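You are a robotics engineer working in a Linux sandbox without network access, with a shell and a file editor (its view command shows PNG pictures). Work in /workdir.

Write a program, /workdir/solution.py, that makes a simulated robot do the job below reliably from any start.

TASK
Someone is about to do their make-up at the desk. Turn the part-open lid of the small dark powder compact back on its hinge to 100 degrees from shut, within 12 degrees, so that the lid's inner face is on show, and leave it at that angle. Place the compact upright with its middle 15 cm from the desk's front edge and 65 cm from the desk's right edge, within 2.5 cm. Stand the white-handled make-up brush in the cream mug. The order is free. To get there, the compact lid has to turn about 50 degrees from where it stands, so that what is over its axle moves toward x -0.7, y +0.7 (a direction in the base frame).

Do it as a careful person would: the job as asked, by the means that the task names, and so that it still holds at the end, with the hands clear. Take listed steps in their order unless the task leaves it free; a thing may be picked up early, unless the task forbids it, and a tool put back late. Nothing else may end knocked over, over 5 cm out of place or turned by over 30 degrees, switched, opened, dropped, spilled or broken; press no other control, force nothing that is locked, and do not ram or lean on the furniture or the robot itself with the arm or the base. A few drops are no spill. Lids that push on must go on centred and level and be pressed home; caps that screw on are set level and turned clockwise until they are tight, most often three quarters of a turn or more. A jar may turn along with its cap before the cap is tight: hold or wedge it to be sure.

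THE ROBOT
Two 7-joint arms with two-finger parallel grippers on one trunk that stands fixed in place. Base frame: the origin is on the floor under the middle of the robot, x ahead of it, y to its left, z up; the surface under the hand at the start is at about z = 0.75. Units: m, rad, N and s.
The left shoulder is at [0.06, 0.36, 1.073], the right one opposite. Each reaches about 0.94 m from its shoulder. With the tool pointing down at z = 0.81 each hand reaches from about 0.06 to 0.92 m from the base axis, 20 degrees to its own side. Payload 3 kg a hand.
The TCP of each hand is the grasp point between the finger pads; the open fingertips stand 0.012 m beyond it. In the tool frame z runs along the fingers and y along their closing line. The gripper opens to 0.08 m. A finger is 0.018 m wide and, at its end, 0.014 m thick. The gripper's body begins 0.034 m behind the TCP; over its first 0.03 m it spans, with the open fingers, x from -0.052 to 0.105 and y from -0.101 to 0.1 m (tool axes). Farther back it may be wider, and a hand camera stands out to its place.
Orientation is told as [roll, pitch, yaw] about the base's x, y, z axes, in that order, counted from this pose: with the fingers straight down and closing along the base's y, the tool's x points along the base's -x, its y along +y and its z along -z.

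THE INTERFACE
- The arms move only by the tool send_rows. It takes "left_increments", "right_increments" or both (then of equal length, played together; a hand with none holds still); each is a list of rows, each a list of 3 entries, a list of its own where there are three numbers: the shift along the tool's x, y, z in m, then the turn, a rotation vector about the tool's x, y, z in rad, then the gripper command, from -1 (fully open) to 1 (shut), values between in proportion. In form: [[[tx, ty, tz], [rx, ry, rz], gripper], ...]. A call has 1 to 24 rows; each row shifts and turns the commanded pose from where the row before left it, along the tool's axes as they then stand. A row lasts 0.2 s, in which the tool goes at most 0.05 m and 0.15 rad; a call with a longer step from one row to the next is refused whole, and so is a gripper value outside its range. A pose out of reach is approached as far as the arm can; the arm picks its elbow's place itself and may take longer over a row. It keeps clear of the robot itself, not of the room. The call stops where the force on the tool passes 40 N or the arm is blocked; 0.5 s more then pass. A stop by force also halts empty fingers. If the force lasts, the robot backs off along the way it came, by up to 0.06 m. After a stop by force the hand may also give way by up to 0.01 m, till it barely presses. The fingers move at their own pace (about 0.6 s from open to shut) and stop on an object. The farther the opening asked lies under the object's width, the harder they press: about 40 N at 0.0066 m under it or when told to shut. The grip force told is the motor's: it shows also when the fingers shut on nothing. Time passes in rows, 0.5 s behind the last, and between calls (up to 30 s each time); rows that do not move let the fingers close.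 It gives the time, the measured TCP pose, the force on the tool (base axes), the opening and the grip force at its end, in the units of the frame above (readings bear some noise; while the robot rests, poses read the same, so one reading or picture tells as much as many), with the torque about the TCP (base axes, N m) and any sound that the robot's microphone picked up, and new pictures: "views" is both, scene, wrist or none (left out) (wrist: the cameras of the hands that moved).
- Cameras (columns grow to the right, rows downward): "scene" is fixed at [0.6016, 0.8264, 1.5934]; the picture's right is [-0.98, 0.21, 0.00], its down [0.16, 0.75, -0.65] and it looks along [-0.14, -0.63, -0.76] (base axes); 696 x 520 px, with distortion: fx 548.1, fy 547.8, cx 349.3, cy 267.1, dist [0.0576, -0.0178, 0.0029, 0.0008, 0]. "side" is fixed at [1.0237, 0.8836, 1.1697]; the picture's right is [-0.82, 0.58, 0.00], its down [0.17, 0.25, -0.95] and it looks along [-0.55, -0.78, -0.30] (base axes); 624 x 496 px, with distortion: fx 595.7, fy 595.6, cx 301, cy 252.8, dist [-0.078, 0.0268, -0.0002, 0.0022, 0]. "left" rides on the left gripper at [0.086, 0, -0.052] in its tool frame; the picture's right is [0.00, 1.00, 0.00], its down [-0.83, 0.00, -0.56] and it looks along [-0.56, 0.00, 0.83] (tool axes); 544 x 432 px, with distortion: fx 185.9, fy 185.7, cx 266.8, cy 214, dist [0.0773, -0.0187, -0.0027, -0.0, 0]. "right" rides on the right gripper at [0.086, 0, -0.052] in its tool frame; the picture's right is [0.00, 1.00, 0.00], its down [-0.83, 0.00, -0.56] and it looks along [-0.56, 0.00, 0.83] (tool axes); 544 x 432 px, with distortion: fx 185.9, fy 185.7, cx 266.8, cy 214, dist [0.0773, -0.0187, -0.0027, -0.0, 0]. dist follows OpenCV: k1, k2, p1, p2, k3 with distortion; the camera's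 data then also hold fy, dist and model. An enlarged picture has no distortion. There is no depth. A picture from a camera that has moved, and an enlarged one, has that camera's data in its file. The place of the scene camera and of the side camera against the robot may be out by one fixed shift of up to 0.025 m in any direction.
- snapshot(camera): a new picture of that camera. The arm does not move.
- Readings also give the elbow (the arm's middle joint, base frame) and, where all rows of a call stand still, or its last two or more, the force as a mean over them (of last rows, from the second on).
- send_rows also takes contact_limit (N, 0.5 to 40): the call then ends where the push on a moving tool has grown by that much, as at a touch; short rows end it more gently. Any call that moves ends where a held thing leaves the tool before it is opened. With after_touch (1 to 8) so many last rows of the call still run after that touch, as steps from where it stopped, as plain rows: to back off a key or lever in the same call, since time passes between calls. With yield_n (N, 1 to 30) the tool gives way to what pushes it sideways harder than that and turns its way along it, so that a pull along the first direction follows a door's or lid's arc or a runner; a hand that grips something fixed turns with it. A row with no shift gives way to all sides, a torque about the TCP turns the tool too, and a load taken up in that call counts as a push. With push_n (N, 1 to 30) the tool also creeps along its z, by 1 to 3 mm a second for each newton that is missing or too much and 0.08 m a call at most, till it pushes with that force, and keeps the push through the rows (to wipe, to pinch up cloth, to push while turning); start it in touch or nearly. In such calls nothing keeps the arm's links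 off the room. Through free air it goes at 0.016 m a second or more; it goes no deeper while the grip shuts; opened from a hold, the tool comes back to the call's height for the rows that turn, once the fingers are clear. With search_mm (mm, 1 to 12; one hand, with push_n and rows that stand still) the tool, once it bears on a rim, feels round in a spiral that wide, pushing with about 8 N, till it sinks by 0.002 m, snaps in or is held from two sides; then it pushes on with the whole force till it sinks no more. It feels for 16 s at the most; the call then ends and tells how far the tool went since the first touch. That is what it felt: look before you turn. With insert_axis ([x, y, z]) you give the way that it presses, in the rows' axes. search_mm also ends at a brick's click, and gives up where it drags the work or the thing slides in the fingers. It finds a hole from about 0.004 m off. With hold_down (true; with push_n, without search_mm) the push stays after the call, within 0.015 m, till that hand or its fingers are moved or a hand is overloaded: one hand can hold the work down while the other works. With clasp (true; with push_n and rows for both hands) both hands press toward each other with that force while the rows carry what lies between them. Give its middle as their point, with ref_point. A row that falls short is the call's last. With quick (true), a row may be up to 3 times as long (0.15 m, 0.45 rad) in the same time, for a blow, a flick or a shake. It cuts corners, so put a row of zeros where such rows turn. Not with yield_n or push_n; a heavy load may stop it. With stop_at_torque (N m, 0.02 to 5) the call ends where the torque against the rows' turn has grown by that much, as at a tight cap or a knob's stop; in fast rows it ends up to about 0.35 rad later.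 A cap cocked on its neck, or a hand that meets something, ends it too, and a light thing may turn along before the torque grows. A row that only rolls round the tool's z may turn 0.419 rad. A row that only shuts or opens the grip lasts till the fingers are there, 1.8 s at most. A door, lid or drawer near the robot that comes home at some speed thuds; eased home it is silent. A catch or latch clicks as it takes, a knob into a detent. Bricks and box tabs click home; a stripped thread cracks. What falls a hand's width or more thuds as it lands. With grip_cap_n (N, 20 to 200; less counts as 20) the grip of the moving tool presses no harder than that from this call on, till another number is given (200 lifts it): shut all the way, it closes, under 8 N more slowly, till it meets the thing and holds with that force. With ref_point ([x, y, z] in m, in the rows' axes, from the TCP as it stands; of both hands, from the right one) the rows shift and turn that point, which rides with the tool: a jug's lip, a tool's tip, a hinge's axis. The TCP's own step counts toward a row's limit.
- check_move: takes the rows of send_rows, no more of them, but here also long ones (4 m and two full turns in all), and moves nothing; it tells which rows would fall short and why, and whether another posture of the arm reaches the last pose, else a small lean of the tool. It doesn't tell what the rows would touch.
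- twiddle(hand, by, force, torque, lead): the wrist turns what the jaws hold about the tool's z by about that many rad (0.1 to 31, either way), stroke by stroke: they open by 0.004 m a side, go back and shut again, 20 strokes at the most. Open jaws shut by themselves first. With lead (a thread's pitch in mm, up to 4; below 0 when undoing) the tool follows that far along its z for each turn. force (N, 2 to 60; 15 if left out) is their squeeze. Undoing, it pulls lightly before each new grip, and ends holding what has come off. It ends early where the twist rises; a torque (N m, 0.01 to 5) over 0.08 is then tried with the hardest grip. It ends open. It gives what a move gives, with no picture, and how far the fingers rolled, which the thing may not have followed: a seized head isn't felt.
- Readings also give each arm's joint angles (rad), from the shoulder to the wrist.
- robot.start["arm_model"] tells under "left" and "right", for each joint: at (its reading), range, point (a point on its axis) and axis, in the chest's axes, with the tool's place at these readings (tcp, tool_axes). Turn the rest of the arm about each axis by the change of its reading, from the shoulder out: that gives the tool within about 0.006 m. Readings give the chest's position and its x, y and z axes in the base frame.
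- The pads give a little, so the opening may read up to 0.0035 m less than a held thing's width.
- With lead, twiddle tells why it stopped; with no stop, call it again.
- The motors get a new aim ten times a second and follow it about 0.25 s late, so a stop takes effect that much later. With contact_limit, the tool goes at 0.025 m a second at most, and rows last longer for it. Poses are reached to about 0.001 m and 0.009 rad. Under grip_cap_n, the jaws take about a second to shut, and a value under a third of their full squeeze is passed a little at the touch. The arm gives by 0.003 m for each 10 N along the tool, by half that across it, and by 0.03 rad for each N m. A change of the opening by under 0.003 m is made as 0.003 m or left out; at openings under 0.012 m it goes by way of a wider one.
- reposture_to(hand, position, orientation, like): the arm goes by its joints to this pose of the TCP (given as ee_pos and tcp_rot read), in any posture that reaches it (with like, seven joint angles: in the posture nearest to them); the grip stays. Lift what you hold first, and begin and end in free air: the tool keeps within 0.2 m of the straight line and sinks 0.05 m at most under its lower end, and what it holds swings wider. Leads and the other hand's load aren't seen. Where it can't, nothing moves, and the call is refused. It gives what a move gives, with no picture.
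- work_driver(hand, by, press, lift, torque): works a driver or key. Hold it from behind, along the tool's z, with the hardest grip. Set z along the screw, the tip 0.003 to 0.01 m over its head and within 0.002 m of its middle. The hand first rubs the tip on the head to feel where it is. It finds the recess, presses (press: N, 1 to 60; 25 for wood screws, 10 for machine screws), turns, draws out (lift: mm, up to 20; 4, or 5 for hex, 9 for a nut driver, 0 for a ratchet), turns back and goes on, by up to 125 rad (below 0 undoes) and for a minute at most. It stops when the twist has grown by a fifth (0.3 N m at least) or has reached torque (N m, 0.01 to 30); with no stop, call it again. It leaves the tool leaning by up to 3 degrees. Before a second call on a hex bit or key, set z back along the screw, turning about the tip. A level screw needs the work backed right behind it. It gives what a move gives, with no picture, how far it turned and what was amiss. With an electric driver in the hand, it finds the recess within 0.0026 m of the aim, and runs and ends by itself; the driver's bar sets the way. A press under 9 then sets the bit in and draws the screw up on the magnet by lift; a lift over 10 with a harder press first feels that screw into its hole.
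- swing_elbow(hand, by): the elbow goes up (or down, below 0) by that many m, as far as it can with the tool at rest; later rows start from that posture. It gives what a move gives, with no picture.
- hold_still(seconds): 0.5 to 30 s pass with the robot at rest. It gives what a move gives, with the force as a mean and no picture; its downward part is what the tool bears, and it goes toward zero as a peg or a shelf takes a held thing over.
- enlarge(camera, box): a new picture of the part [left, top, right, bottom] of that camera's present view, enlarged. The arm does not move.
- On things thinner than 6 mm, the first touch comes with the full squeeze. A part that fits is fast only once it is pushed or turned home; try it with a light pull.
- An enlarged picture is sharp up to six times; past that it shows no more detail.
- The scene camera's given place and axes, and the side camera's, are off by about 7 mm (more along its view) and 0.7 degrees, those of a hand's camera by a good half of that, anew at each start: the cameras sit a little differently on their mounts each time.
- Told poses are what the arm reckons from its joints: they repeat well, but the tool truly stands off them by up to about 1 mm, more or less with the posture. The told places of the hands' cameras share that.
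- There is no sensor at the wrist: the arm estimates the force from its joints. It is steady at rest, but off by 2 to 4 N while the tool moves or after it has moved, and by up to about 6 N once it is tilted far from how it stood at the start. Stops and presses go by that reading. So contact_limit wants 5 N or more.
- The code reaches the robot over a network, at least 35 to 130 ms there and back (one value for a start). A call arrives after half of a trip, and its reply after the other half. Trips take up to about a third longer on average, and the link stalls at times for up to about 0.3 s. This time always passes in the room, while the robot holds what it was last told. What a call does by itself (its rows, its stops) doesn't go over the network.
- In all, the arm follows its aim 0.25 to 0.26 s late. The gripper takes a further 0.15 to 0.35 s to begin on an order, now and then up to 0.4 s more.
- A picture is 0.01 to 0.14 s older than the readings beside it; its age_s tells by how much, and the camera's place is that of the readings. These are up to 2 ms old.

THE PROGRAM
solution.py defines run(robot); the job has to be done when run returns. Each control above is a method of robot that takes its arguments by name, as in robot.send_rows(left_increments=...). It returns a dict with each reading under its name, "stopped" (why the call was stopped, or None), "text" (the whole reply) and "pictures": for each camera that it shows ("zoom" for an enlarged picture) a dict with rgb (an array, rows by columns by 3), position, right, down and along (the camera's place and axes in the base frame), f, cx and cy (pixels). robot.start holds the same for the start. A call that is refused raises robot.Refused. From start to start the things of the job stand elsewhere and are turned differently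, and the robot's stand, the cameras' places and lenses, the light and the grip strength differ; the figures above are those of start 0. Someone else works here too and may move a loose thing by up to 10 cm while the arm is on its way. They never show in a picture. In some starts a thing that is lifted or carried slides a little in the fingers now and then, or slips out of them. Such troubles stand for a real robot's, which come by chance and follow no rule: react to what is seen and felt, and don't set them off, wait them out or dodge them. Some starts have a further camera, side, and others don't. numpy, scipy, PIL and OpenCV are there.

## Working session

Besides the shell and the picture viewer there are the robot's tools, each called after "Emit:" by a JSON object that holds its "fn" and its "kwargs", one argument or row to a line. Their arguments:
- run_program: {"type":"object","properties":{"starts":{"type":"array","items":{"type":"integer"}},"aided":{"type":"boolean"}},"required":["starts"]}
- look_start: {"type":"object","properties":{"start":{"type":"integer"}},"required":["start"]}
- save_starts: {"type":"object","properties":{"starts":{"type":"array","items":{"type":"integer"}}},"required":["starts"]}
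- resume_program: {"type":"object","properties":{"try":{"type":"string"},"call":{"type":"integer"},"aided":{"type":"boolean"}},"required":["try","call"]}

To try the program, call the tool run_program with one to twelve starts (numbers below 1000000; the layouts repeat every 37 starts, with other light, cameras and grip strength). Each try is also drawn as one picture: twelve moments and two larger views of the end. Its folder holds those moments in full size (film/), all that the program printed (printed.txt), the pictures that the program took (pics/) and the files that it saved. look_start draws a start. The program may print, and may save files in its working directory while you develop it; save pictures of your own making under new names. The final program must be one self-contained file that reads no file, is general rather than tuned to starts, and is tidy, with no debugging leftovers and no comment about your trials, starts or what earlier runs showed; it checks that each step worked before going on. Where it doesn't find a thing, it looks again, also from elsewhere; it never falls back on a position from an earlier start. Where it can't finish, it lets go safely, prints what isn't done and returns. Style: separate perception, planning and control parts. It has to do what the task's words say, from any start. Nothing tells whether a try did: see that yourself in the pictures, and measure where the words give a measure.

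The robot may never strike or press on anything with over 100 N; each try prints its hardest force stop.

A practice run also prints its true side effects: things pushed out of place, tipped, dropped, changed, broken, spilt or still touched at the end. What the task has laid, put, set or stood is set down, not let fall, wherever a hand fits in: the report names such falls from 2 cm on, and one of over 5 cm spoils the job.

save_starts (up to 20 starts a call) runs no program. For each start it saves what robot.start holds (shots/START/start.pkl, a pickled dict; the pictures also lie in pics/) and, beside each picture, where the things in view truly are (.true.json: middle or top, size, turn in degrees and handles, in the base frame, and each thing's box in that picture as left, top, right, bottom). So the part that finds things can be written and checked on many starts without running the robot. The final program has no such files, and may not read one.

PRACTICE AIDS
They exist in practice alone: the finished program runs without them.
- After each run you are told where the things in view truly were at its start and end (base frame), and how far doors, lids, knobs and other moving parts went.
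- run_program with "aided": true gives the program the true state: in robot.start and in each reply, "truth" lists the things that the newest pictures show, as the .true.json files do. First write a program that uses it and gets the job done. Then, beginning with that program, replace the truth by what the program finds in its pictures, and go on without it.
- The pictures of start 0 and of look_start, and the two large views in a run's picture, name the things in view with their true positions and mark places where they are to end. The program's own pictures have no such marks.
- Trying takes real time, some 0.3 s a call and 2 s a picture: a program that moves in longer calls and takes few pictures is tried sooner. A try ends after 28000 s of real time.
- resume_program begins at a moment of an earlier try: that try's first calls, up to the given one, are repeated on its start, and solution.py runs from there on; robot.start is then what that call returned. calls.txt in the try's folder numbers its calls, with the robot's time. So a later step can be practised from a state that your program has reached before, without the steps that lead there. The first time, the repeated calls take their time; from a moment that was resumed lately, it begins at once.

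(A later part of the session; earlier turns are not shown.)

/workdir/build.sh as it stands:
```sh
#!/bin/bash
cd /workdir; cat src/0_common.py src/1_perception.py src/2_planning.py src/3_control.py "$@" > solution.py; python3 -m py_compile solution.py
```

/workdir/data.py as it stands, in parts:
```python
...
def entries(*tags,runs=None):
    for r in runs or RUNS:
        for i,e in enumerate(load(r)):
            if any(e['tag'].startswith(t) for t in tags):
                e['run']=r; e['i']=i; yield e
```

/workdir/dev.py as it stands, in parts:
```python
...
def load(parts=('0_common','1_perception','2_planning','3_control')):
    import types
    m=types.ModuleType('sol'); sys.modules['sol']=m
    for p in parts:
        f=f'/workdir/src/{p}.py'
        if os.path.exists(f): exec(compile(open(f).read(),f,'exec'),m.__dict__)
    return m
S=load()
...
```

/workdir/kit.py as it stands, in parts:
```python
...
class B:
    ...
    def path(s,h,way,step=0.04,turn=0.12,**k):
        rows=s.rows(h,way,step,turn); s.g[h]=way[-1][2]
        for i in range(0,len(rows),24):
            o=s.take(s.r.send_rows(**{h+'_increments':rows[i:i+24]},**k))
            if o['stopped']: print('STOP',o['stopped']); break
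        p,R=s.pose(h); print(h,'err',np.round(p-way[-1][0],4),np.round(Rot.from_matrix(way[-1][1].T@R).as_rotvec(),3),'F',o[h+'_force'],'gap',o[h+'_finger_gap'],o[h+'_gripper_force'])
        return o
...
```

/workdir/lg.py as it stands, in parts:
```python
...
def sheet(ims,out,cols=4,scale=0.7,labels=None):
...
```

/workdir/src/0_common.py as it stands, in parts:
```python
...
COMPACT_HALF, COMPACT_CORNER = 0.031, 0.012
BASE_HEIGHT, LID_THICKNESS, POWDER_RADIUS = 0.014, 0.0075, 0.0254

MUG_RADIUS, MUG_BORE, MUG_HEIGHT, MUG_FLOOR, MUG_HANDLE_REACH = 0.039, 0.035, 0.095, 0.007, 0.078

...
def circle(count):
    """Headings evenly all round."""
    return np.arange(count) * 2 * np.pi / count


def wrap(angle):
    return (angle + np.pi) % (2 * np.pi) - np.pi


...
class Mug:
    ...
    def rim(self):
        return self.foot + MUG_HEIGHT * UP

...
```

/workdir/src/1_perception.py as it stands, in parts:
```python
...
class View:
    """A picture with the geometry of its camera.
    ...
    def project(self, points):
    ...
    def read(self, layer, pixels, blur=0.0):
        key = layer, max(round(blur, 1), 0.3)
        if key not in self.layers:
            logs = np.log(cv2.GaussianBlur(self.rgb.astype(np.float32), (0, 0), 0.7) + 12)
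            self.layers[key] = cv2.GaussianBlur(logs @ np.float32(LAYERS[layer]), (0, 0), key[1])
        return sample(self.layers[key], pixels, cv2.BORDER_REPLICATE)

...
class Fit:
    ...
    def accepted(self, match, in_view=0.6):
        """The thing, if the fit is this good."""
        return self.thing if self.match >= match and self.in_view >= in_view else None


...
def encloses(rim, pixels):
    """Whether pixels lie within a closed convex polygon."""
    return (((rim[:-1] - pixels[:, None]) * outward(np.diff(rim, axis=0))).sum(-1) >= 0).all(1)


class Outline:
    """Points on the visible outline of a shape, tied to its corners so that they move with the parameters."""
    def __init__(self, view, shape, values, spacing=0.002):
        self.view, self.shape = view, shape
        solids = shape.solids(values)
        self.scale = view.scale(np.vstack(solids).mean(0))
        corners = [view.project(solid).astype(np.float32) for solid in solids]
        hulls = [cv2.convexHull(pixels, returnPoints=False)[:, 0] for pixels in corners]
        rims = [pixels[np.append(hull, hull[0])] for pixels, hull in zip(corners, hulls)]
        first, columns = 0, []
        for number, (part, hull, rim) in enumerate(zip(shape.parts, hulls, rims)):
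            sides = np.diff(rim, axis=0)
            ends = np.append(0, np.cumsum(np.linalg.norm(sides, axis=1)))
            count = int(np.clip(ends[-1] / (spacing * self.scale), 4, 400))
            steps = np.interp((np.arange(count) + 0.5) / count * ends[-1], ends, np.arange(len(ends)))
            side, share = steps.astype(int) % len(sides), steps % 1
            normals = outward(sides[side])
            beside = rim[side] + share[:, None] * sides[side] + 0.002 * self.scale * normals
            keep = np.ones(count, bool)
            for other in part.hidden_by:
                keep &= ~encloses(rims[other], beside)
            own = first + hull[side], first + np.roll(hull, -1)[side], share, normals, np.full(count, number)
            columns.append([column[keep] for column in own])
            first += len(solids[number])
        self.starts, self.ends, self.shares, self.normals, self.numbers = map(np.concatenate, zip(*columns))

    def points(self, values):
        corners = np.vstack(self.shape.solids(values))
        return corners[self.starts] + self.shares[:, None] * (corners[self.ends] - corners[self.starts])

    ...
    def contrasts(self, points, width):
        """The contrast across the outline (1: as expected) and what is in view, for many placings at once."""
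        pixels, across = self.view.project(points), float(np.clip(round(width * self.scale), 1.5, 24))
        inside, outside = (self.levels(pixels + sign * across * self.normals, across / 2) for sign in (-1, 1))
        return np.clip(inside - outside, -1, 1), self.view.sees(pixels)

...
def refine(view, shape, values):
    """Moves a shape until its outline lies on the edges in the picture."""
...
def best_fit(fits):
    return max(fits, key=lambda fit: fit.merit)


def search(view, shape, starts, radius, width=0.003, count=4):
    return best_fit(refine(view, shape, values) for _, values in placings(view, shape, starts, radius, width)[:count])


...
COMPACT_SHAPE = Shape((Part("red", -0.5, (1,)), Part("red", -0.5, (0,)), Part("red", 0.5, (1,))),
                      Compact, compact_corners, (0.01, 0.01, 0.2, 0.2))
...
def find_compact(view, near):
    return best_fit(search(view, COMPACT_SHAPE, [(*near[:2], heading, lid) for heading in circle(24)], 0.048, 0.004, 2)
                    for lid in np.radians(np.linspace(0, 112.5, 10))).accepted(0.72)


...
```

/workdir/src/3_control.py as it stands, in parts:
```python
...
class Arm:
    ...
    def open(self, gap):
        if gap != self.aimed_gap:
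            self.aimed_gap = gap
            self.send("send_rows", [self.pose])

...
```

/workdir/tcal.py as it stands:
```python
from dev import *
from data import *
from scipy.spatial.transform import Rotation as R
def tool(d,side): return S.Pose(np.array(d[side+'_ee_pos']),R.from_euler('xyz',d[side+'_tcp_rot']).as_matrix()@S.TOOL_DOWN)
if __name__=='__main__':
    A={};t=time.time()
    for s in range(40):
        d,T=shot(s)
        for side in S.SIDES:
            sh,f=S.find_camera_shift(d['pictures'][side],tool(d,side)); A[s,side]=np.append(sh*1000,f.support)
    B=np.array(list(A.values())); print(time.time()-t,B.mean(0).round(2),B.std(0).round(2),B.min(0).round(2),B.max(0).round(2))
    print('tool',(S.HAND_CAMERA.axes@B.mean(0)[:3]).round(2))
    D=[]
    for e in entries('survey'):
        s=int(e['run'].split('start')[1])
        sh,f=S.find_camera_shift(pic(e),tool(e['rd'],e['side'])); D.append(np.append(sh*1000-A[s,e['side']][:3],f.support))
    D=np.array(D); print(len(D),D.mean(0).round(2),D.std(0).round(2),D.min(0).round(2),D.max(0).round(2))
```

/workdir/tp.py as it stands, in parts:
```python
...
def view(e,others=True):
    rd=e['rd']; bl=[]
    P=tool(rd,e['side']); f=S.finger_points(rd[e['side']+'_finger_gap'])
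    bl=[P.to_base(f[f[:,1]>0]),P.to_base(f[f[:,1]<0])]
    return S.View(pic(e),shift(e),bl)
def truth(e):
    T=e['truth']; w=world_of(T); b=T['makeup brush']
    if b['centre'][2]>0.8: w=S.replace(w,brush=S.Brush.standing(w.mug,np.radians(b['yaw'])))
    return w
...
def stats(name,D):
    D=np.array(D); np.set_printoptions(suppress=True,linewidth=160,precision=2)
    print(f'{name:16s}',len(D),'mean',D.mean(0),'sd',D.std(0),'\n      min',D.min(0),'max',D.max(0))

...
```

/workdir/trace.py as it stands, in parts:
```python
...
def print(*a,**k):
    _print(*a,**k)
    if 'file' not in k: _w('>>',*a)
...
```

```bash
cd /workdir && cat src/3_control.py
```

```text
# ======================================================================================
# Control
# ======================================================================================

TOOL_DOWN = np.diag([-1.0, 1.0, -1.0])
ROWS_PER_CALL = 24
TOUCH_N, BUMP_N = 6.0, 9.0
GENTLE_GRIP_N, FIRM_GRIP_N = 20.0, 60.0
ROUNDS = 16

# The openings at which the fingers hold what they should.
ON_COMPACT, ON_LID_FACES = (0.055, 0.068), (0.003, 0.012)
ON_FERRULE, ON_BRUSH = (0.0155, 0.023), (0.006, 0.023)


class NoWay(Trouble):
    """No pose with room and in reach was found for a step."""


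class Link:
    """The robot with its latest readings."""

    def __init__(self, robot):
        self.robot, self.readings = robot, robot.start

    def call(self, control, **arguments):
        try:
            reply = getattr(self.robot, control)(**arguments)
        except self.robot.Refused as refusal:
            raise Trouble(f"{control} was refused: {refusal}") from refusal
        if "left_ee_pos" in reply:
            self.readings = reply
        return reply


def hand_pose(readings, side):
    axes = Rotation.from_euler("xyz", readings[f"{side}_tcp_rot"]).as_matrix() @ TOOL_DOWN
    return Pose(np.array(readings[f"{side}_ee_pos"]), axes)


class Arm:
    """One arm with its gripper."""

    def __init__(self, link, side):
        self.link, self.side, self.aimed_gap = link, side, OPEN_GAP
        start = link.robot.start
        chest = Pose(np.array(start["chest position"]), np.array(start["chest axes"]).T)
        self.chain = Chain(start["arm_model"][side], chest)
        self.camera = Camera(link, side)

    @property
    def pose(self):
        return hand_pose(self.link.readings, self.side)

    @property
    def joints(self):
        return np.array(self.link.readings[f"{self.side}_joint angles"])

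    @property
    def gap(self):
        return self.link.readings[f"{self.side}_finger_gap"]

    @property
    def holds(self):
        return self.aimed_gap == 0.0 and self.gap > 0.003

    def send(self, control, path, **options):
        rows, last = [], self.pose
        for pose in path:
            twist = Rotation.from_matrix(last.axes.T @ pose.axes).as_rotvec()
            rows.append([last.to_local(pose.point).tolist(), twist.tolist(), 1 - 2 * self.aimed_gap / OPEN_GAP])
            last = pose
        return self.link.call(control, **{f"{self.side}_increments": rows}, **options)

    def can_follow(self, path):
        picks = np.unique(np.linspace(0, len(path) - 1, ROWS_PER_CALL).round().astype(int))
        try:
            return "every row is in reach" in self.send("check_move", [path[i] for i in picks])["text"]
        except Trouble:
            return False

    def is_at(self, goal, distance=0.004, angle=0.04):
        twist = Rotation.from_matrix(self.pose.axes.T @ goal.axes).magnitude()
        return np.linalg.norm(self.pose.point - goal.point) < distance and twist < angle

    def follow(self, path, **options):
        """Moves along a path; tells whether the hand got to its end."""
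        for first in range(0, len(path), ROWS_PER_CALL):
            part = path[first:first + ROWS_PER_CALL]
            if self.send("send_rows", part, **options)["stopped"] or not self.is_at(part[-1], 0.006, 0.025):
                return self.is_at(path[-1])
        return True

    def move(self, goal, step=0.03):
        if not self.follow(blend(self.pose, goal, step)):
            raise Trouble(f"the {self.side} hand was stopped on its way")

    def feel(self, goal, limit):
        """Goes slowly toward the goal until it touches something; tells how far short it stopped."""
        self.follow(blend(self.pose, goal, 0.005), contact_limit=limit)
        return np.linalg.norm(self.pose.point - goal.point)

    def open(self, gap):
        if gap != self.aimed_gap:
            self.aimed_gap = gap
            self.send("send_rows", [self.pose])

    def close(self, force):
        self.aimed_gap = 0.0
        self.send("send_rows", [self.pose], grip_cap_n=force)
        self.wait(0.5)

    def wait(self, seconds):
        self.link.call("hold_still", seconds=seconds)


class Camera:
    """The camera on one hand."""

    def __init__(self, link, side):
        self.link, self.side, self.shift = link, side, None

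    def view(self, picture):
        readings = self.link.readings
        blockers = [part for side in SIDES for part in
                    hand_blockers(hand_pose(readings, side), readings[f"{side}_finger_gap"], side == self.side)]
        return View(picture, np.zeros(3) if self.shift is None else self.shift, blockers)

    def wide_view(self):
        """The first picture that shows the open fingers also tells how the camera sits on its mount."""
        picture = self.link.call("snapshot", camera=self.side)["pictures"][self.side]
        if self.shift is None and self.link.readings[f"{self.side}_finger_gap"] > OPEN_GAP - 0.001:
            self.shift = find_camera_shift(picture, hand_pose(self.link.readings, self.side))
        return self.view(picture)

    def close_view(self, point, radius):
        """An enlarged view round a point, or None if the camera faces elsewhere."""
        tool = hand_pose(self.link.readings, self.side)
        right, down, along = (tool.axes @ HAND_CAMERA.axes).T
        whole = View({**self.link.robot.start["pictures"][self.side], "position": tool.to_base(HAND_CAMERA.point),
                      "right": right, "down": down, "along": along})
        if not whole.covers(point):
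            return None
        pixels = whole.project(point + radius * np.array([right, -right, down, -down, along, -along]))
        box = np.clip([pixels.min(0), pixels.max(0) + 1], 0, whole.size).astype(int)
        return self.view(self.link.call("enlarge", camera=self.side, box=box.ravel().tolist())["pictures"]["zoom"])


class Job:
    """Looks at the desk, does the first step that is still open, and looks again."""

    def __init__(self, robot):
        self.link = Link(robot)
        self.arms = {side: Arm(self.link, side) for side in SIDES}
        self.chains = {side: arm.chain for side, arm in self.arms.items()}
        self.world = World()
        self.missed = {}        # for each thing, where a check last failed to see it

    def other(self, arm):
        return self.arms[SIDES[arm.side == "left"]]

    def note(self, **things):
        self.world = replace(self.world, **things)

    # ---- getting about ---------------------------------------------------------------

    def try_travel(self, arm, goal, then=(), load=None, high=False):
        """Takes a clear route to the goal from which the poses of `then` can be followed, if there is one."""
        world = self.world if load is None else replace(self.world, brush=None)
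        onward = through([goal, *then], 0.06, 0.3)[1:]
        for path in plan_routes(world, arm.chain, arm.joints, arm.pose, goal, max(arm.aimed_gap, arm.gap), load, high):
            if arm.can_follow(path + onward):
                if not arm.follow(path):
                    raise Trouble(f"the {arm.side} hand was stopped on its way")
                return True
        return False

    def travel(self, arm, goal):
        """Takes an empty hand to a pose high over the desk, by its joints if no straight route will do."""
        if arm.is_at(goal) or self.try_travel(arm, goal, high=True):
            return
        arm.follow(blend(arm.pose, raised(arm.pose, TRAVEL_Z + 0.05)))
        above = raised(goal, TRAVEL_Z + 0.05)
        self.link.call("reposture_to", hand=arm.side, position=above.point.tolist(),
                       orientation=Rotation.from_matrix(above.axes @ TOOL_DOWN).as_euler("xyz").tolist(),
                       like=arm.chain.posture(above).tolist())
        arm.move(goal)

    def start_on(self, plans, load=None):
        """Takes a hand to the first pose of the first plan that its arm can carry out."""
        for plan in plans:
            if self.try_travel(self.arms[plan.side], plan.poses[0], plan.poses[1:], load):
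                return plan
        raise NoWay("no plan can be reached")

    # ---- looking ---------------------------------------------------------------------

    def survey(self):
        """Finds the desk and the things from above, and looks again from elsewhere while one is missing."""
        found = World(self.world.desk)
        for poses in survey_poses(self.world.desk):
            outward_first = sorted(SIDES, key=lambda side: (poses[side].point[1] - self.arms[side].pose.point[1])
                                   * (-1 if side == "left" else 1))
            for arm in (self.arms[side] for side in outward_first):
                try:
                    self.travel(arm, poses[arm.side])
                except Trouble as trouble:
                    print(f"survey: {trouble}")
                arm.open(OPEN_GAP)
            found = self.complete(found, [arm.camera.wide_view() for arm in self.arms.values()])
            if not found.missing:
                break
        self.world = found

    def complete(self, found, views):
        """Adds what is missing in `found`, looking first where it was before and then at likely spots."""
        desk, before = found.desk or find_desk(views), self.world
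        if desk is None:
            return found
        mug = (found.mug or before.mug and self.pick_out(find_mug, [before.mug.middle], 0.11)
               or self.pick_out(find_mug, mug_spots(views, desk), 0.11))
        brush = found.brush or mug and self.pick_out(
            lambda view, _: find_standing_brush(view, mug, before.brush), [mug.rim], 0.11)
        spots = others_first(dark_spots(views, desk), mug and mug.foot)
        brush = brush or self.pick_out(lambda view, head: find_lying_brush(view, head, mug), spots, 0.16)
        compact = (found.compact or before.compact and self.pick_out(find_compact, [before.compact.middle], 0.11)
                   or self.pick_out(find_compact, others_first(spots, brush and brush.at(HEAD_MIDDLE)), 0.11))
        return World(desk, compact, mug, brush)

    def pick_out(self, find, places, radius):
        """The first thing that `find` makes out in enlarged views of these places."""
        for place in places:
            arms = sorted(self.arms.values(), key=lambda arm: np.linalg.norm(arm.pose.point - place))
            for arm in arms:
                near = np.linalg.norm(arm.pose.point - place) < 0.65
                view = near and arm.camera.close_view(place, radius)
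                thing = view and find(view, place)
                if thing:
                    return thing
        return None

    def doubt(self, name):
        """A thing was not seen where it should be. The step ends, unless it was found there again since."""
        thing, earlier = getattr(self.world, name), self.missed.get(name)
        self.missed[name] = thing
        if earlier is None or not alike(thing, earlier, 0.008):
            raise Trouble(f"the {name} is not where it was")

    def measure(self, arm, name):
        """Takes the exact place of a thing from close above."""
        thing = getattr(self.world, name)
        view = arm.camera.close_view(thing.middle, 0.075 if name == "compact" else 0.12)
        seen = view and track(view, thing).accepted(0.75 if name == "compact" else 0.55)
        if seen and alike(seen, thing, 0.016):
            self.note(**{name: seen})
        else:
            self.doubt(name)

    def confirm(self, view, name, distance):
        """Makes sure that a thing is still in its place, if the view shows enough of that place."""
        thing = getattr(self.world, name)
        if thing and view.covers(thing.middle):
            fit = track(view, thing)
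            if fit.in_view > 0.45 and not (fit.match > 0.42 and alike(fit.thing, thing, distance)):
                self.doubt(name)

    def look_round(self, arm, name=None):
        """Checks the thing that the hand is going for, and the mug if that is near enough to be in the way."""
        view, mug = arm.camera.wide_view(), self.world.mug
        if name:
            self.confirm(view, name, 0.005 if name == "compact" else 0.007)
        if mug and np.linalg.norm((mug.foot - arm.pose.point)[:2]) < 0.25:
            self.confirm(view, "mug", 0.014)

    def mug_has_moved(self, watcher):
        """Looks at the mug from the side, and notes its new place if it has one."""
        mug = self.world.mug
        view = watcher.camera.close_view(mug.middle, 0.17)
        seen = view and track(view, mug, 0.12).accepted(0.5, 0.35)
        if not seen:
            self.doubt("mug")
        elif not alike(seen, mug, 0.016):
            self.note(mug=seen)
        return self.world.mug is not mug

    # ---- grasping --------------------------------------------------------------------

    def reach_for(self, name, planner, destination):
        """Brings the open fingers round a thing, looking at it on the way; gives the arm and its plan."""
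        plan = next(iter(planner(self.world, self.chains)), None)
        if plan is None:
            raise NoWay(f"there is no grasp on the {name}")
        arm, target = self.arms[plan.side], getattr(self.world, name).middle
        self.travel(self.other(arm), watch_pose(self.other(arm).side, destination, [target]))
        self.start_on(plan_look(self.world, self.chains, arm.side, target, plan.poses[1].axes[:, 0]))
        self.measure(arm, name)
        self.look_round(arm)
        arm.open(plan.gap)
        plan = self.start_on(planner(self.world, {arm.side: arm.chain}))
        arm.open(plan.gap)
        self.look_round(arm, name)
        try:
            if all(arm.feel(plan.poses[1], BUMP_N) > 0.003 for _ in range(2)):
                raise Trouble(f"the hand met something on its way to the {name}")
            if name == "compact":
                self.confirm(arm.camera.wide_view(), name, 0.005)
        except Trouble:
            arm.move(plan.poses[0], 0.015)
            raise
        return arm, plan

    def take(self, arm, plan, force, widths):
        arm.close(force)
        gap = arm.gap
        if not widths[0] < gap < widths[1]:
            self.let_go(arm, plan.gap, plan.poses[0])
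            raise Trouble(f"the fingers closed to {gap * 1000:.0f} mm")

    def let_go(self, arm, gap, retreat=None):
        arm.open(gap)
        arm.wait(0.5)
        arm.move(retreat or arm.pose.backed(APPROACH), 0.015)

    def set_down(self, arm, pose, beyond=0.002):
        """Lowers what the hand holds until it touches; tells how far above the pose that was."""
        for _ in range(2):
            arm.feel(pose.shifted(-beyond * UP), TOUCH_N)
            if arm.pose.point[2] < pose.point[2] + 0.004 or not arm.holds:
                break
        return arm.pose.point[2] - pose.point[2]

    # ---- the compact -----------------------------------------------------------------

    def turn_lid(self):
        arm, plan = self.reach_for("compact", plan_lid, self.world.compact.middle)
        self.take(arm, plan, GENTLE_GRIP_N, ON_COMPACT)
        compact = self.world.compact
        arc = [plan.poses[1].turned(compact.hinge, turn(compact.hinge_axis, angle))
               for angle in np.linspace(0, LID_GOAL - compact.lid, 16)[1:]]
        try:
            if not arm.follow(arc):
                raise Trouble("the lid did not turn all the way")
            self.note(compact=replace(compact, lid=LID_GOAL))
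        finally:
            self.let_go(arm, plan.gap)

    def move_compact(self, planner, force):
        goal = self.world.desk.goal
        arm, plan = self.reach_for("compact", planner, goal)
        self.take(arm, plan, force, ON_COMPACT if plan.gap == OPEN_GAP else ON_LID_FACES)
        _, _, lifted, over, down, _ = plan.poses
        try:
            if not arm.follow(through([arm.pose, lifted, over], 0.015, 0.08)[1:]):
                raise Trouble("the compact did not get to its place")
            self.note(compact=replace(self.world.compact, x=goal[0], y=goal[1]))
        finally:
            height = arm.pose.point[2] - down.point[2]
            if arm.holds and height > 0.003:
                self.set_down(arm, arm.pose.shifted(-height * UP))
            self.let_go(arm, plan.gap)

    def carry_compact(self):
        self.move_compact(plan_carry, FIRM_GRIP_N)

    def draw_compact(self):
        self.move_compact(plan_draw, GENTLE_GRIP_N)

    # ---- the brush -------------------------------------------------------------------

    def lift_brush(self, planner, destination, widths):
        """Picks the brush up; gives the arm, how the brush lies in its tool frame, and the way to put it back."""
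        arm, plan = self.reach_for("brush", planner, destination)
        self.take(arm, plan, FIRM_GRIP_N, widths)
        held = as_held(arm.pose, self.world.brush)
        arm.follow(blend(arm.pose, plan.poses[2], 0.015))
        return arm, held, replace(plan, poses=plan.poses[::-1])

    def require_hold(self, arm):
        if not arm.holds:
            raise Trouble("the brush slipped out of the fingers")

    def lay_brush(self, arm, held, way_back):
        """Lays the held brush on a free place of the desk, or else where it came from."""
        self.require_hold(arm)
        plan = self.start_on(plan_brush_lay(self.world, self.chains, arm.side, held) + [way_back], brush_points(held))
        arm.move(plan.poses[1].shifted(0.02 * UP), 0.02)
        self.set_down(arm, plan.poses[1].shifted(0.002 * UP))
        self.let_go(arm, plan.gap, plan.poses[2])

    def shift_brush(self):
        self.lay_brush(*self.lift_brush(plan_brush_shift, self.world.desk.goal, ON_BRUSH))

    def lower_into_mug(self, arm, held):
        """Sets the handle's tip on the mug's floor, while the other hand's camera checks where the mug is."""
        watcher = self.other(arm)
        for _ in range(3):
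            self.require_hold(arm)
            plan = self.start_on(plan_insertion(self.world, self.chains, arm.side, held), brush_points(held))
            over, down, _ = plan.poses
            post = watch_pose(watcher.side, self.world.mug.middle)
            if not watcher.is_at(post):
                self.try_travel(watcher, post, high=True)
            if self.mug_has_moved(watcher):
                continue
            short = self.set_down(arm, down, 0.008)
            self.require_hold(arm)
            if self.mug_has_moved(watcher):
                arm.move(over, 0.015)
            elif short > 0.012:
                raise Trouble("the brush met something over the mug's floor")
            else:
                return
        raise Trouble("the mug does not stay in its place")

    def stand_brush(self):
        arm, held, way_back = self.lift_brush(plan_brush_pick, self.world.mug.middle, ON_FERRULE)
        try:
            self.lower_into_mug(arm, held)
        except Trouble as trouble:
            self.require_hold(arm)
            arm.move(raised(arm.pose, TRAVEL_Z), 0.015)
            self.lay_brush(arm, held, way_back)
            raise Trouble(str(trouble)) from trouble
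        self.let_go(arm, BRUSH_GAP)
        brush = find_standing_brush(arm.camera.wide_view(), self.world.mug)
        self.note(brush=brush or Brush.standing(self.world.mug, np.arctan2(*(arm.pose.axes @ held.axis)[1::-1])))

    # ---- the whole job ---------------------------------------------------------------

    def open_steps(self):
        """The steps that are still to do, the preferred one first."""
        world, steps = self.world, []
        if world.brush and world.mug and not world.brush.stands:
            steps += [self.stand_brush, self.shift_brush]
        if world.compact:
            lid_set = abs(world.compact.lid - LID_GOAL) < LID_AIM
            if not lid_set:
                steps.append(self.turn_lid)
            if np.linalg.norm(world.compact.foot - world.desk.goal) > PLACE_AIM:
                steps += [self.carry_compact] * int(lid_set) + [self.draw_compact]
        return steps

    def attempt(self, steps):
        """Does the first step for which there is a way; tells whether there was one."""
        for step in steps:
            try:
                step()
                print(f"{step.__name__}: done")
                return True
            except Trouble as trouble:
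                print(f"{step.__name__}: {trouble}")
                self.free_hands()
                if not isinstance(trouble, NoWay):
                    return True
        return False

    def free_hands(self):
        """Whatever a hand still holds is lowered until it rests, and let go."""
        for arm in self.arms.values():
            if arm.holds:
                self.set_down(arm, arm.pose.shifted((DESK_Z + 0.014 - arm.pose.point[2]) * UP))
                self.let_go(arm, OPEN_GAP)

    def work(self):
        self.survey()
        for _ in range(ROUNDS):
            steps = self.open_steps()
            if not steps:
                return
            tried = self.attempt(steps)
            self.survey()
            if not tried:
                return

    def shortfalls(self):
        """What isn't done, by the latest look at the desk."""
        world = self.world
        lines = [f"the {name} was not found" for name in world.missing]
        if world.brush and not world.brush.stands:
            lines.append("the brush is not in the mug")
        if world.compact:
            distance = np.linalg.norm(world.compact.foot - world.desk.goal)
            if abs(world.compact.lid - LID_GOAL) > LID_LIMIT:
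                lines.append(f"the lid stands at {np.degrees(world.compact.lid):.0f} degrees")
            if distance > PLACE_LIMIT:
                lines.append(f"the compact is {distance * 100:.1f} cm from its place")
        return lines


def run(robot):
    job = Job(robot)
    try:
        job.work()
    except Trouble as trouble:
        print(f"Stopped: {trouble}")
    shortfalls = job.shortfalls()
    print("Not done: " + "; ".join(shortfalls) if shortfalls else "The job is done.")
```

```bash
cd /workdir && cat lg.py dev.py data.py tp.py; ls runs/013_start16/pics | head -60
```

```text
import pickle,glob,cv2,numpy as np,sys
def load(run):
    L=pickle.load(open(f'/workdir/runs/{run}/log.pkl','rb'))
    return L
def img(e): return cv2.imdecode(e['jpg'],1)
def pic(e): return dict(e['cam'],rgb=img(e))
def sheet(ims,out,cols=4,scale=0.7,labels=None):
    w,h=int(544*scale),int(435*scale); rows=(len(ims)+cols-1)//cols
    M=np.zeros((rows*h,cols*w,3),np.uint8)
    for i,im in enumerate(ims):
        if im.ndim==2: im=np.dstack([im]*3)
        t=cv2.resize(im.astype(np.uint8),(w,h),interpolation=cv2.INTER_AREA)
        if labels: cv2.putText(t,str(labels[i]),(4,14),0,0.45,(0,255,0),1,cv2.LINE_AA)
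        M[i//cols*h:(i//cols+1)*h,i%cols*w:(i%cols+1)*w]=t
    cv2.imwrite(f'/workdir/v/{out}.png',M[...,::-1])
if __name__=='__main__':
    L=load(sys.argv[1]); print(len(L),[e['tag'] for e in L])
    sel=[e for e in L if len(sys.argv)<3 or any(e['tag'].startswith(k) for k in sys.argv[2].split(','))]
    sheet([img(e) for e in sel],'s',cols=5,scale=0.7,labels=[e['tag']+' '+e['side'] for e in sel])
import json,glob,pickle,os,time,sys
import numpy as np
def load(parts=('0_common','1_perception','2_planning','3_control')):
    import types
    m=types.ModuleType('sol'); sys.modules['sol']=m
    for p in parts:
        f=f'/workdir/src/{p}.py'
        if os.path.exists(f): exec(compile(open(f).read(),f,'exec'),m.__dict__)
    return m
S=load()
def world_of(T):
    r=np.radians
    k=T['desk front']['top']; desk=S.Desk(np.array([k[0]-0.13,k[1]-0.63,0.75]),0.)
    c=T['powder compact']; comp=S.Compact(*c['centre'][:2],r(c['yaw']-90),r(T['compact lid']['now']))
    m=T['mug']; p=np.array(m['centre'])-0.019*S.level(r(m['yaw'])); mug=S.Mug(p[0],p[1],r(m['yaw']))
    b=T['makeup brush']; p=np.array(b['centre'])+0.0105*S.level(r(b['yaw'])); br=S.Brush.lying(p[0],p[1],r(b['yaw']))
    return S.World(desk,comp,mug,br)
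def shot(s):
    d=pickle.load(open(f'/workdir/shots/{s}/start.pkl','rb')); T={}
    for f in glob.glob(f'/workdir/shots/{s}/pics/*.true.json'):
        for t in json.load(open(f))['things']: T[t['name']]=t
    return d,T
def chains_of(d):
    chest=S.Pose(np.array(d['chest position']),np.array(d['chest axes']).T)
    return {s:S.Chain(d['arm_model'][s],chest) for s in S.SIDES}
import glob,os,pickle,numpy as np,cv2
from lg import *
RUNS=[os.path.basename(os.path.dirname(p)) for p in sorted(glob.glob('/workdir/runs/01[0-9]_*/log.pkl'))]
def entries(*tags,runs=None):
    for r in runs or RUNS:
        for i,e in enumerate(load(r)):
            if any(e['tag'].startswith(t) for t in tags):
                e['run']=r; e['i']=i; yield e
from dev import *
from data import *
from tcal import tool
import functools
SH={}
def shift(e):
    s=int(e['run'].split('start')[1]); k=(s,e['side'])
    if k not in SH:
        f=f"/workdir/runs/{e['run']}/pics/000_{e['side']}"
        for x in load(e['run']):
            if x['tag']=='survey' and (s,x['side']) not in SH: SH[s,x['side']]=S.find_camera_shift(pic(x),tool(x['rd'],x['side']))
    return SH[k]
def view(e,others=True):
    rd=e['rd']; bl=[]
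    P=tool(rd,e['side']); f=S.finger_points(rd[e['side']+'_finger_gap'])
    bl=[P.to_base(f[f[:,1]>0]),P.to_base(f[f[:,1]<0])]
    return S.View(pic(e),shift(e),bl)
def truth(e):
    T=e['truth']; w=world_of(T); b=T['makeup brush']
    if b['centre'][2]>0.8: w=S.replace(w,brush=S.Brush.standing(w.mug,np.radians(b['yaw'])))
    return w
def draw(v,shape,values,col=(0,255,0),im=None):
    im=v.rgb.copy() if im is None else im
    o=S.Outline(v,shape,values,0.002); c,seen=o.contrasts(o.points(values),0.002); f=seen&(c>0.5)
    for p,ok,s in zip(v.project(o.points(values)),f,seen):
        cv2.circle(im,(int(p[0]*16),int(p[1]*16)),24,col if ok else (255,0,0) if s else (0,0,255),-1,cv2.LINE_AA,4)
    return im
def stats(name,D):
    D=np.array(D); np.set_printoptions(suppress=True,linewidth=160,precision=2)
    print(f'{name:16s}',len(D),'mean',D.mean(0),'sd',D.std(0),'\n      min',D.min(0),'max',D.max(0))

def surveys(runs=None):
    last=None
    for e in entries('survey',runs=runs):
        if e['side']=='left': last=e
        else: yield last,e
000_left.json
000_left.png
000_right.json
000_right.png
000_scene.json
000_scene.png
000_side.json
000_side.png
005_left.json
005_left.png
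006_right.json
006_right.png
007_zoom.json
007_zoom.png
009_zoom.json
009_zoom.png
010_zoom.json
010_zoom.png
011_zoom.json
011_zoom.png
012_zoom.json
012_zoom.png
021_zoom.json
021_zoom.png
022_left.json
022_left.png
027_left.json
027_left.png
038_zoom.json
038_zoom.png
041_zoom.json
041_zoom.png
045_left.json
045_left.png
055_left.json
055_left.png
056_right.json
056_right.png
057_zoom.json
057_zoom.png
058_zoom.json
058_zoom.png
059_zoom.json
059_zoom.png
069_zoom.json
069_zoom.png
070_right.json
070_right.png
073_right.json
073_right.png
076_right.json
076_right.png
092_left.json
092_left.png
093_right.json
093_right.png
094_zoom.json
094_zoom.png
095_zoom.json
095_zoom.png
```

```bash
cd /workdir && python3 -c "
from lg import *
r='runs/013_start16/pics/'
n=['093_right','094_zoom','095_zoom','096_zoom']
import os
n=[x for x in n if os.path.exists(r+x+'.png')]+[sorted(f[:-4] for f in os.listdir(r) if f.endswith('.png') and f[:3]>'096' and f[:3]<'125')][0][:4]
print(n)
sheet([cv2.imread(r+x+'.png')[...,::-1] for x in n],'s',cols=4,scale=0.8,labels=n)
"; cat runs/013_start16/pics/096_zoom.json; sed -n 1,30p runs/013_start16/calls.txt
```

```text
['093_right', '094_zoom', '095_zoom', '096_zoom', '102_zoom', '103_right', '106_right', '112_left']
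{"position": [0.5576, -0.3303, 1.1514], "right": [-0.009, 1.0, -0.0011], "down": [0.9814, 0.009, 0.1921], "along": [0.1921, 0.0006, -0.9814], "f": 769.1, "cx": 269.1, "cy": 99.0, "age_s": 0.013}1 0.2 s check_move
2 2.2 s send_rows
3 2.3 s check_move
4 4.4 s send_rows
5 4.5 s snapshot
6 4.8 s snapshot
7 7.3 s enlarge
8 7.5 s enlarge
9 8.1 s enlarge
10 8.7 s enlarge
11 9.4 s enlarge
12 11.9 s check_move
13 17.3 s send_rows
14 18.4 s send_rows
15 18.6 s check_move
16 24.0 s send_rows
17 26.1 s send_rows
18 26.2 s enlarge
19 26.4 s snapshot
20 27.5 s send_rows
21 28.1 s check_move
22 29.8 s send_rows
23 29.9 s snapshot
24 33.1 s send_rows
25 34.3 s send_rows
26 35.4 s hold_still
27 37.5 s send_rows
28 38.0 s check_move
29 41.7 s send_rows
30 41.8 s check_move
```

View /workdir/v/s.png

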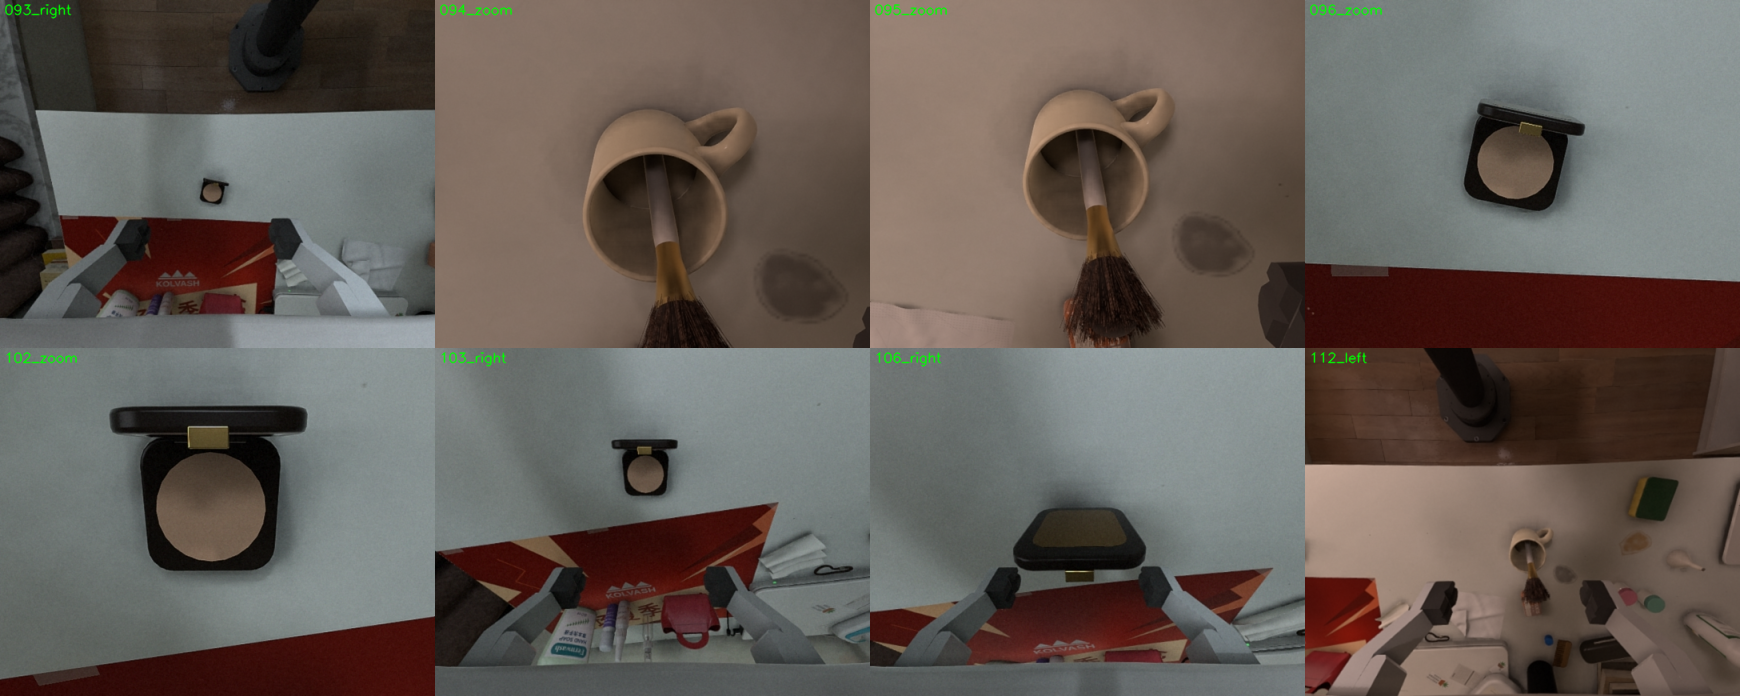

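```bash
cd /workdir && cat > rp.py <<'E'
from dev import *
import cv2
def P(run,name):
    f=f'/workdir/runs/{run}/pics/{name}'
    d=json.load(open(f+'.json')); d['rgb']=cv2.imread(f+'.png')[...,::-1].copy(); return d
def draw(v,shape,values,col=(0,255,0),im=None):
    im=v.rgb.copy() if im is None else im
    o=S.Outline(v,shape,values,0.002); c,seen=o.contrasts(o.points(values),0.002); f=seen&(c>0.5)
    for p,ok,s in zip(v.project(o.points(values)),f,seen):
        cv2.circle(im,(int(p[0]*16),int(p[1]*16)),24,col if ok else (255,0,0) if s else (0,0,255),-1,cv2.LINE_AA,4)
    return im
def vals(c): return np.array([c.x,c.y,c.heading,c.lid])
E
cat > /tmp/a.py <<'E'
import sys; sys.path.insert(0,'/workdir')
from rp import *
from lg import sheet
v=S.View(P('013_start16','096_zoom'),(0.0024,0.001,0.001))
near=np.array([0.69,-0.33,0.78]); ims=[];lab=[]
for lid in np.radians(np.linspace(0,112.5,10)):
    f=S.search(v,S.COMPACT_SHAPE,[(*near[:2],h,lid) for h in S.circle(24)],0.048,0.004,2)
    print(np.degrees(lid),vals(f.thing)[:2].round(4),np.degrees(vals(f.thing)[2:]).round(1),round(f.match,2),round(f.merit,1))
    ims.append(draw(v,S.COMPACT_SHAPE,vals(f.thing))); lab.append(f'{np.degrees(lid):.0f} {f.merit:.0f}')
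f=S.refine(v,S.COMPACT_SHAPE,np.array([0.69,-0.33,np.radians(-12),np.radians(100)]));print(f)
ims.append(draw(v,S.COMPACT_SHAPE,vals(f.thing))); lab.append('true')
sheet(ims,'s',cols=4,scale=0.8,labels=lab)
E
python3 /tmp/a.py
```

```text
0.0 [ 0.6894 -0.3302] [168.1 -21.7] 0.95 124.5
12.5 [ 0.6895 -0.3302] [168.2 -21.9] 0.95 124.0
25.0 [ 0.6886 -0.33  ] [348.2  -5. ] 0.96 110.0
37.5 [ 0.6895 -0.3302] [168.2 -21.9] 0.95 124.0
50.0 [ 0.689  -0.3337] [348.3  44. ] 0.83 83.5
62.50000000000001 [ 0.6898 -0.3299] [348.2  43.9] 0.87 91.7
75.0 [ 0.6898 -0.3299] [348.3  43.9] 0.87 91.8
87.5 [ 0.6898 -0.3299] [348.2  43.9] 0.87 91.6
100.0 [ 0.6901 -0.3304] [348.  100.3] 0.85 86.5
112.5 [ 0.6901 -0.3304] [348.1  99. ] 0.86 86.9
Fit(thing=Compact(x=np.float64(0.6901002534633744), y=np.float64(-0.33039675435771987), heading=np.float64(-0.20926781947616405), lid=np.float64(1.7510302781873308)), match=np.float64(0.8483199430870886), in_view=np.float64(1.0), merit=np.float64(86.52574901580809))
```

View /workdir/v/s.png

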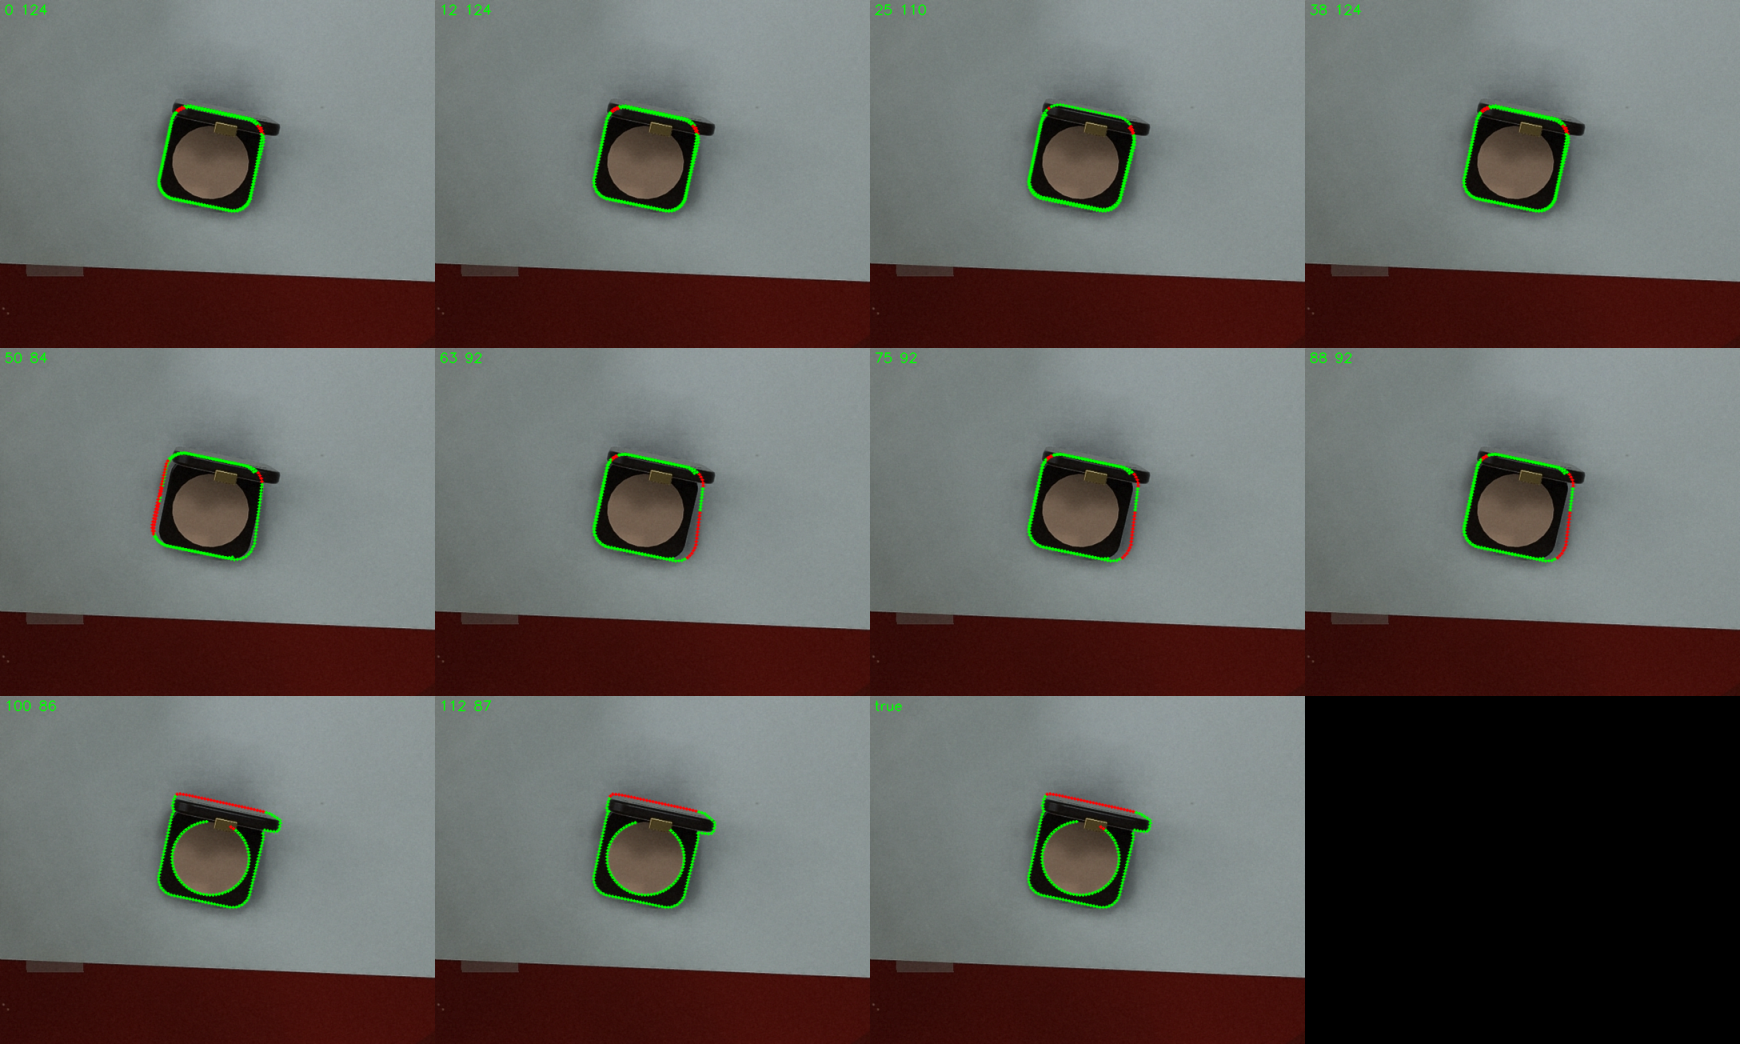

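```bash
cd /workdir && python3 - <<'E'
import re
def sub(f,a,b):
    s=open(f).read(); assert s.count(a)==1,(f,a,s.count(a)); open(f,'w').write(s.replace(a,b))
p='src/1_perception.py'
sub(p,'''            beside = rim[side] + share[:, None] * sides[side] + 0.002 * self.scale * normals
            keep = np.ones(count, bool)
            for other in part.hidden_by:
                keep &= ~encloses(rims[other], beside)
''','''            pixels, keep = rim[side] + share[:, None] * sides[side], np.ones(count, bool)
            for other, margin in product(part.hidden_by, (0.0, 0.002)):
                keep &= ~encloses(rims[other], pixels + margin * self.scale * normals)
''')
sub(p,'''    return best_fit(search(view, COMPACT_SHAPE, [(*near[:2], heading, lid) for heading in circle(24)], 0.048, 0.004, 2)
                    for lid in np.radians(np.linspace(0, 112.5, 10))).accepted(0.72)
''','''    fits = [search(view, COMPACT_SHAPE, [(*near[:2], heading, lid) for heading in circle(24)], 0.048, 0.004, 2)
            for lid in np.linspace(0, LID_STOP, 10)]
    possible = [fit for fit in fits if -0.1 < fit.thing.lid < LID_STOP + 0.15]
    return best_fit(possible).accepted(0.72) if possible else None
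''')
sub('src/0_common.py','''BASE_HEIGHT, LID_THICKNESS, POWDER_RADIUS = 0.014, 0.0075, 0.0254
''','''BASE_HEIGHT, LID_THICKNESS, POWDER_RADIUS = 0.014, 0.0075, 0.0254
LID_STOP = np.radians(115)
''')
E
python3 /tmp/a.py
cat > t5.py <<'E'
from tp import *
import collections
R=collections.defaultdict(list)
for e in entries('far compact','look compact','far powder','look powder','last wide'):
    if 'compact' not in e['tag'] and 'powder' not in e['tag']: continue
    w=truth(e); c=w.compact; v=view(e)
    near=c.middle+np.random.uniform(-0.015,0.015,3)*[1,1,0]
    f=S.find_compact(v,near)
    if f is None: print('none',e['run'],e['tag'],e['i']); continue
    d=[1000*np.hypot(f.x-c.x,f.y-c.y),np.degrees(S.wrap(f.heading-c.heading)),np.degrees(f.lid-c.lid)]
    if d[0]>6 or abs(d[1])>5 or abs(d[2])>7: print(e['run'],e['tag'],e['i'],np.round(d,1),round(np.degrees(c.lid)))
    R[e['tag']].append(d)
for k in R: stats(k,R[k])
E
python3 -c "
from data import *
import collections
print(collections.Counter(e['tag'] for e in entries('')))"; time python3 t5.py
```

```text
0.0 [ 0.6895 -0.3303] [ 78.  -13.1] 0.95 63.1
12.5 [ 0.6896 -0.3303] [348.3 -19.2] 0.95 67.2
25.0 [ 0.6895 -0.3304] [168.5 -28.4] 0.95 63.3
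37.5 [ 0.6895 -0.3304] [168.4 -29.3] 0.95 63.9
50.0 [ 0.6897 -0.3303] [168.5  34.2] 0.72 48.6
62.50000000000001 [ 0.6895 -0.3304] [168.5 -28.5] 0.95 63.9
75.0 [ 0.69   -0.3302] [258.3  78. ] 0.68 60.4
87.5 [ 0.6899 -0.3302] [ 258.4 -826.7] 0.81 81.9
100.0 [ 0.6901 -0.3304] [348.1 100.3] 0.85 86.4
112.5 [ 0.6901 -0.3304] [-12.1 101.5] 0.83 86.1
Fit(thing=Compact(x=np.float64(0.6901002534633744), y=np.float64(-0.33039675435771987), heading=np.float64(-0.20926781947616405), lid=np.float64(1.7510302781873308)), match=np.float64(0.8483199430870886), in_view=np.float64(1.0), merit=np.float64(86.52574901580809))
Counter({'survey': 130, 'far compact': 65, 'far mug': 65, 'far brush': 65, 'look wide': 51, 'look compact': 32, 'confirm compact': 32, 'look brush': 19, 'confirm brush': 19, 'grip grasped': 18, 'grip lifted': 18, 'last wide compact': 14, 'grip over': 13, 'watch over': 13, 'grip down': 13, 'watch down': 13, 'grip released': 13, 'last wide brush': 6, 'watchwide over': 6, 'watchwide down': 6})
010_start5 far compact 2 [  3.1 -91.  -35.2] 50
012_start12 last wide compact 35 [ 0.8  2.2 -8. ] 100
012_start9 last wide compact 35 [  0.6  -3.4 -76. ] 100
far compact      65 mean [ 2.66 -1.52 -0.73] sd [ 1.4  11.2   4.39] 
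      min [  0.15 -90.99 -35.23] max [5.25 1.48 2.52]
look compact     32 mean [ 1.35 -0.   -0.02] sd [0.78 0.89 0.73] 
      min [ 0.23 -1.23 -1.54] max [3.58 2.86 1.79]
last wide compact 14 mean [ 1.18 -0.47 -5.48] sd [ 0.68  1.36 19.89] 
      min [  0.37  -3.43 -76.05] max [2.51 2.19 6.08]
real	5m45.665s
user	5m44.208s
sys	0m0.959s
```

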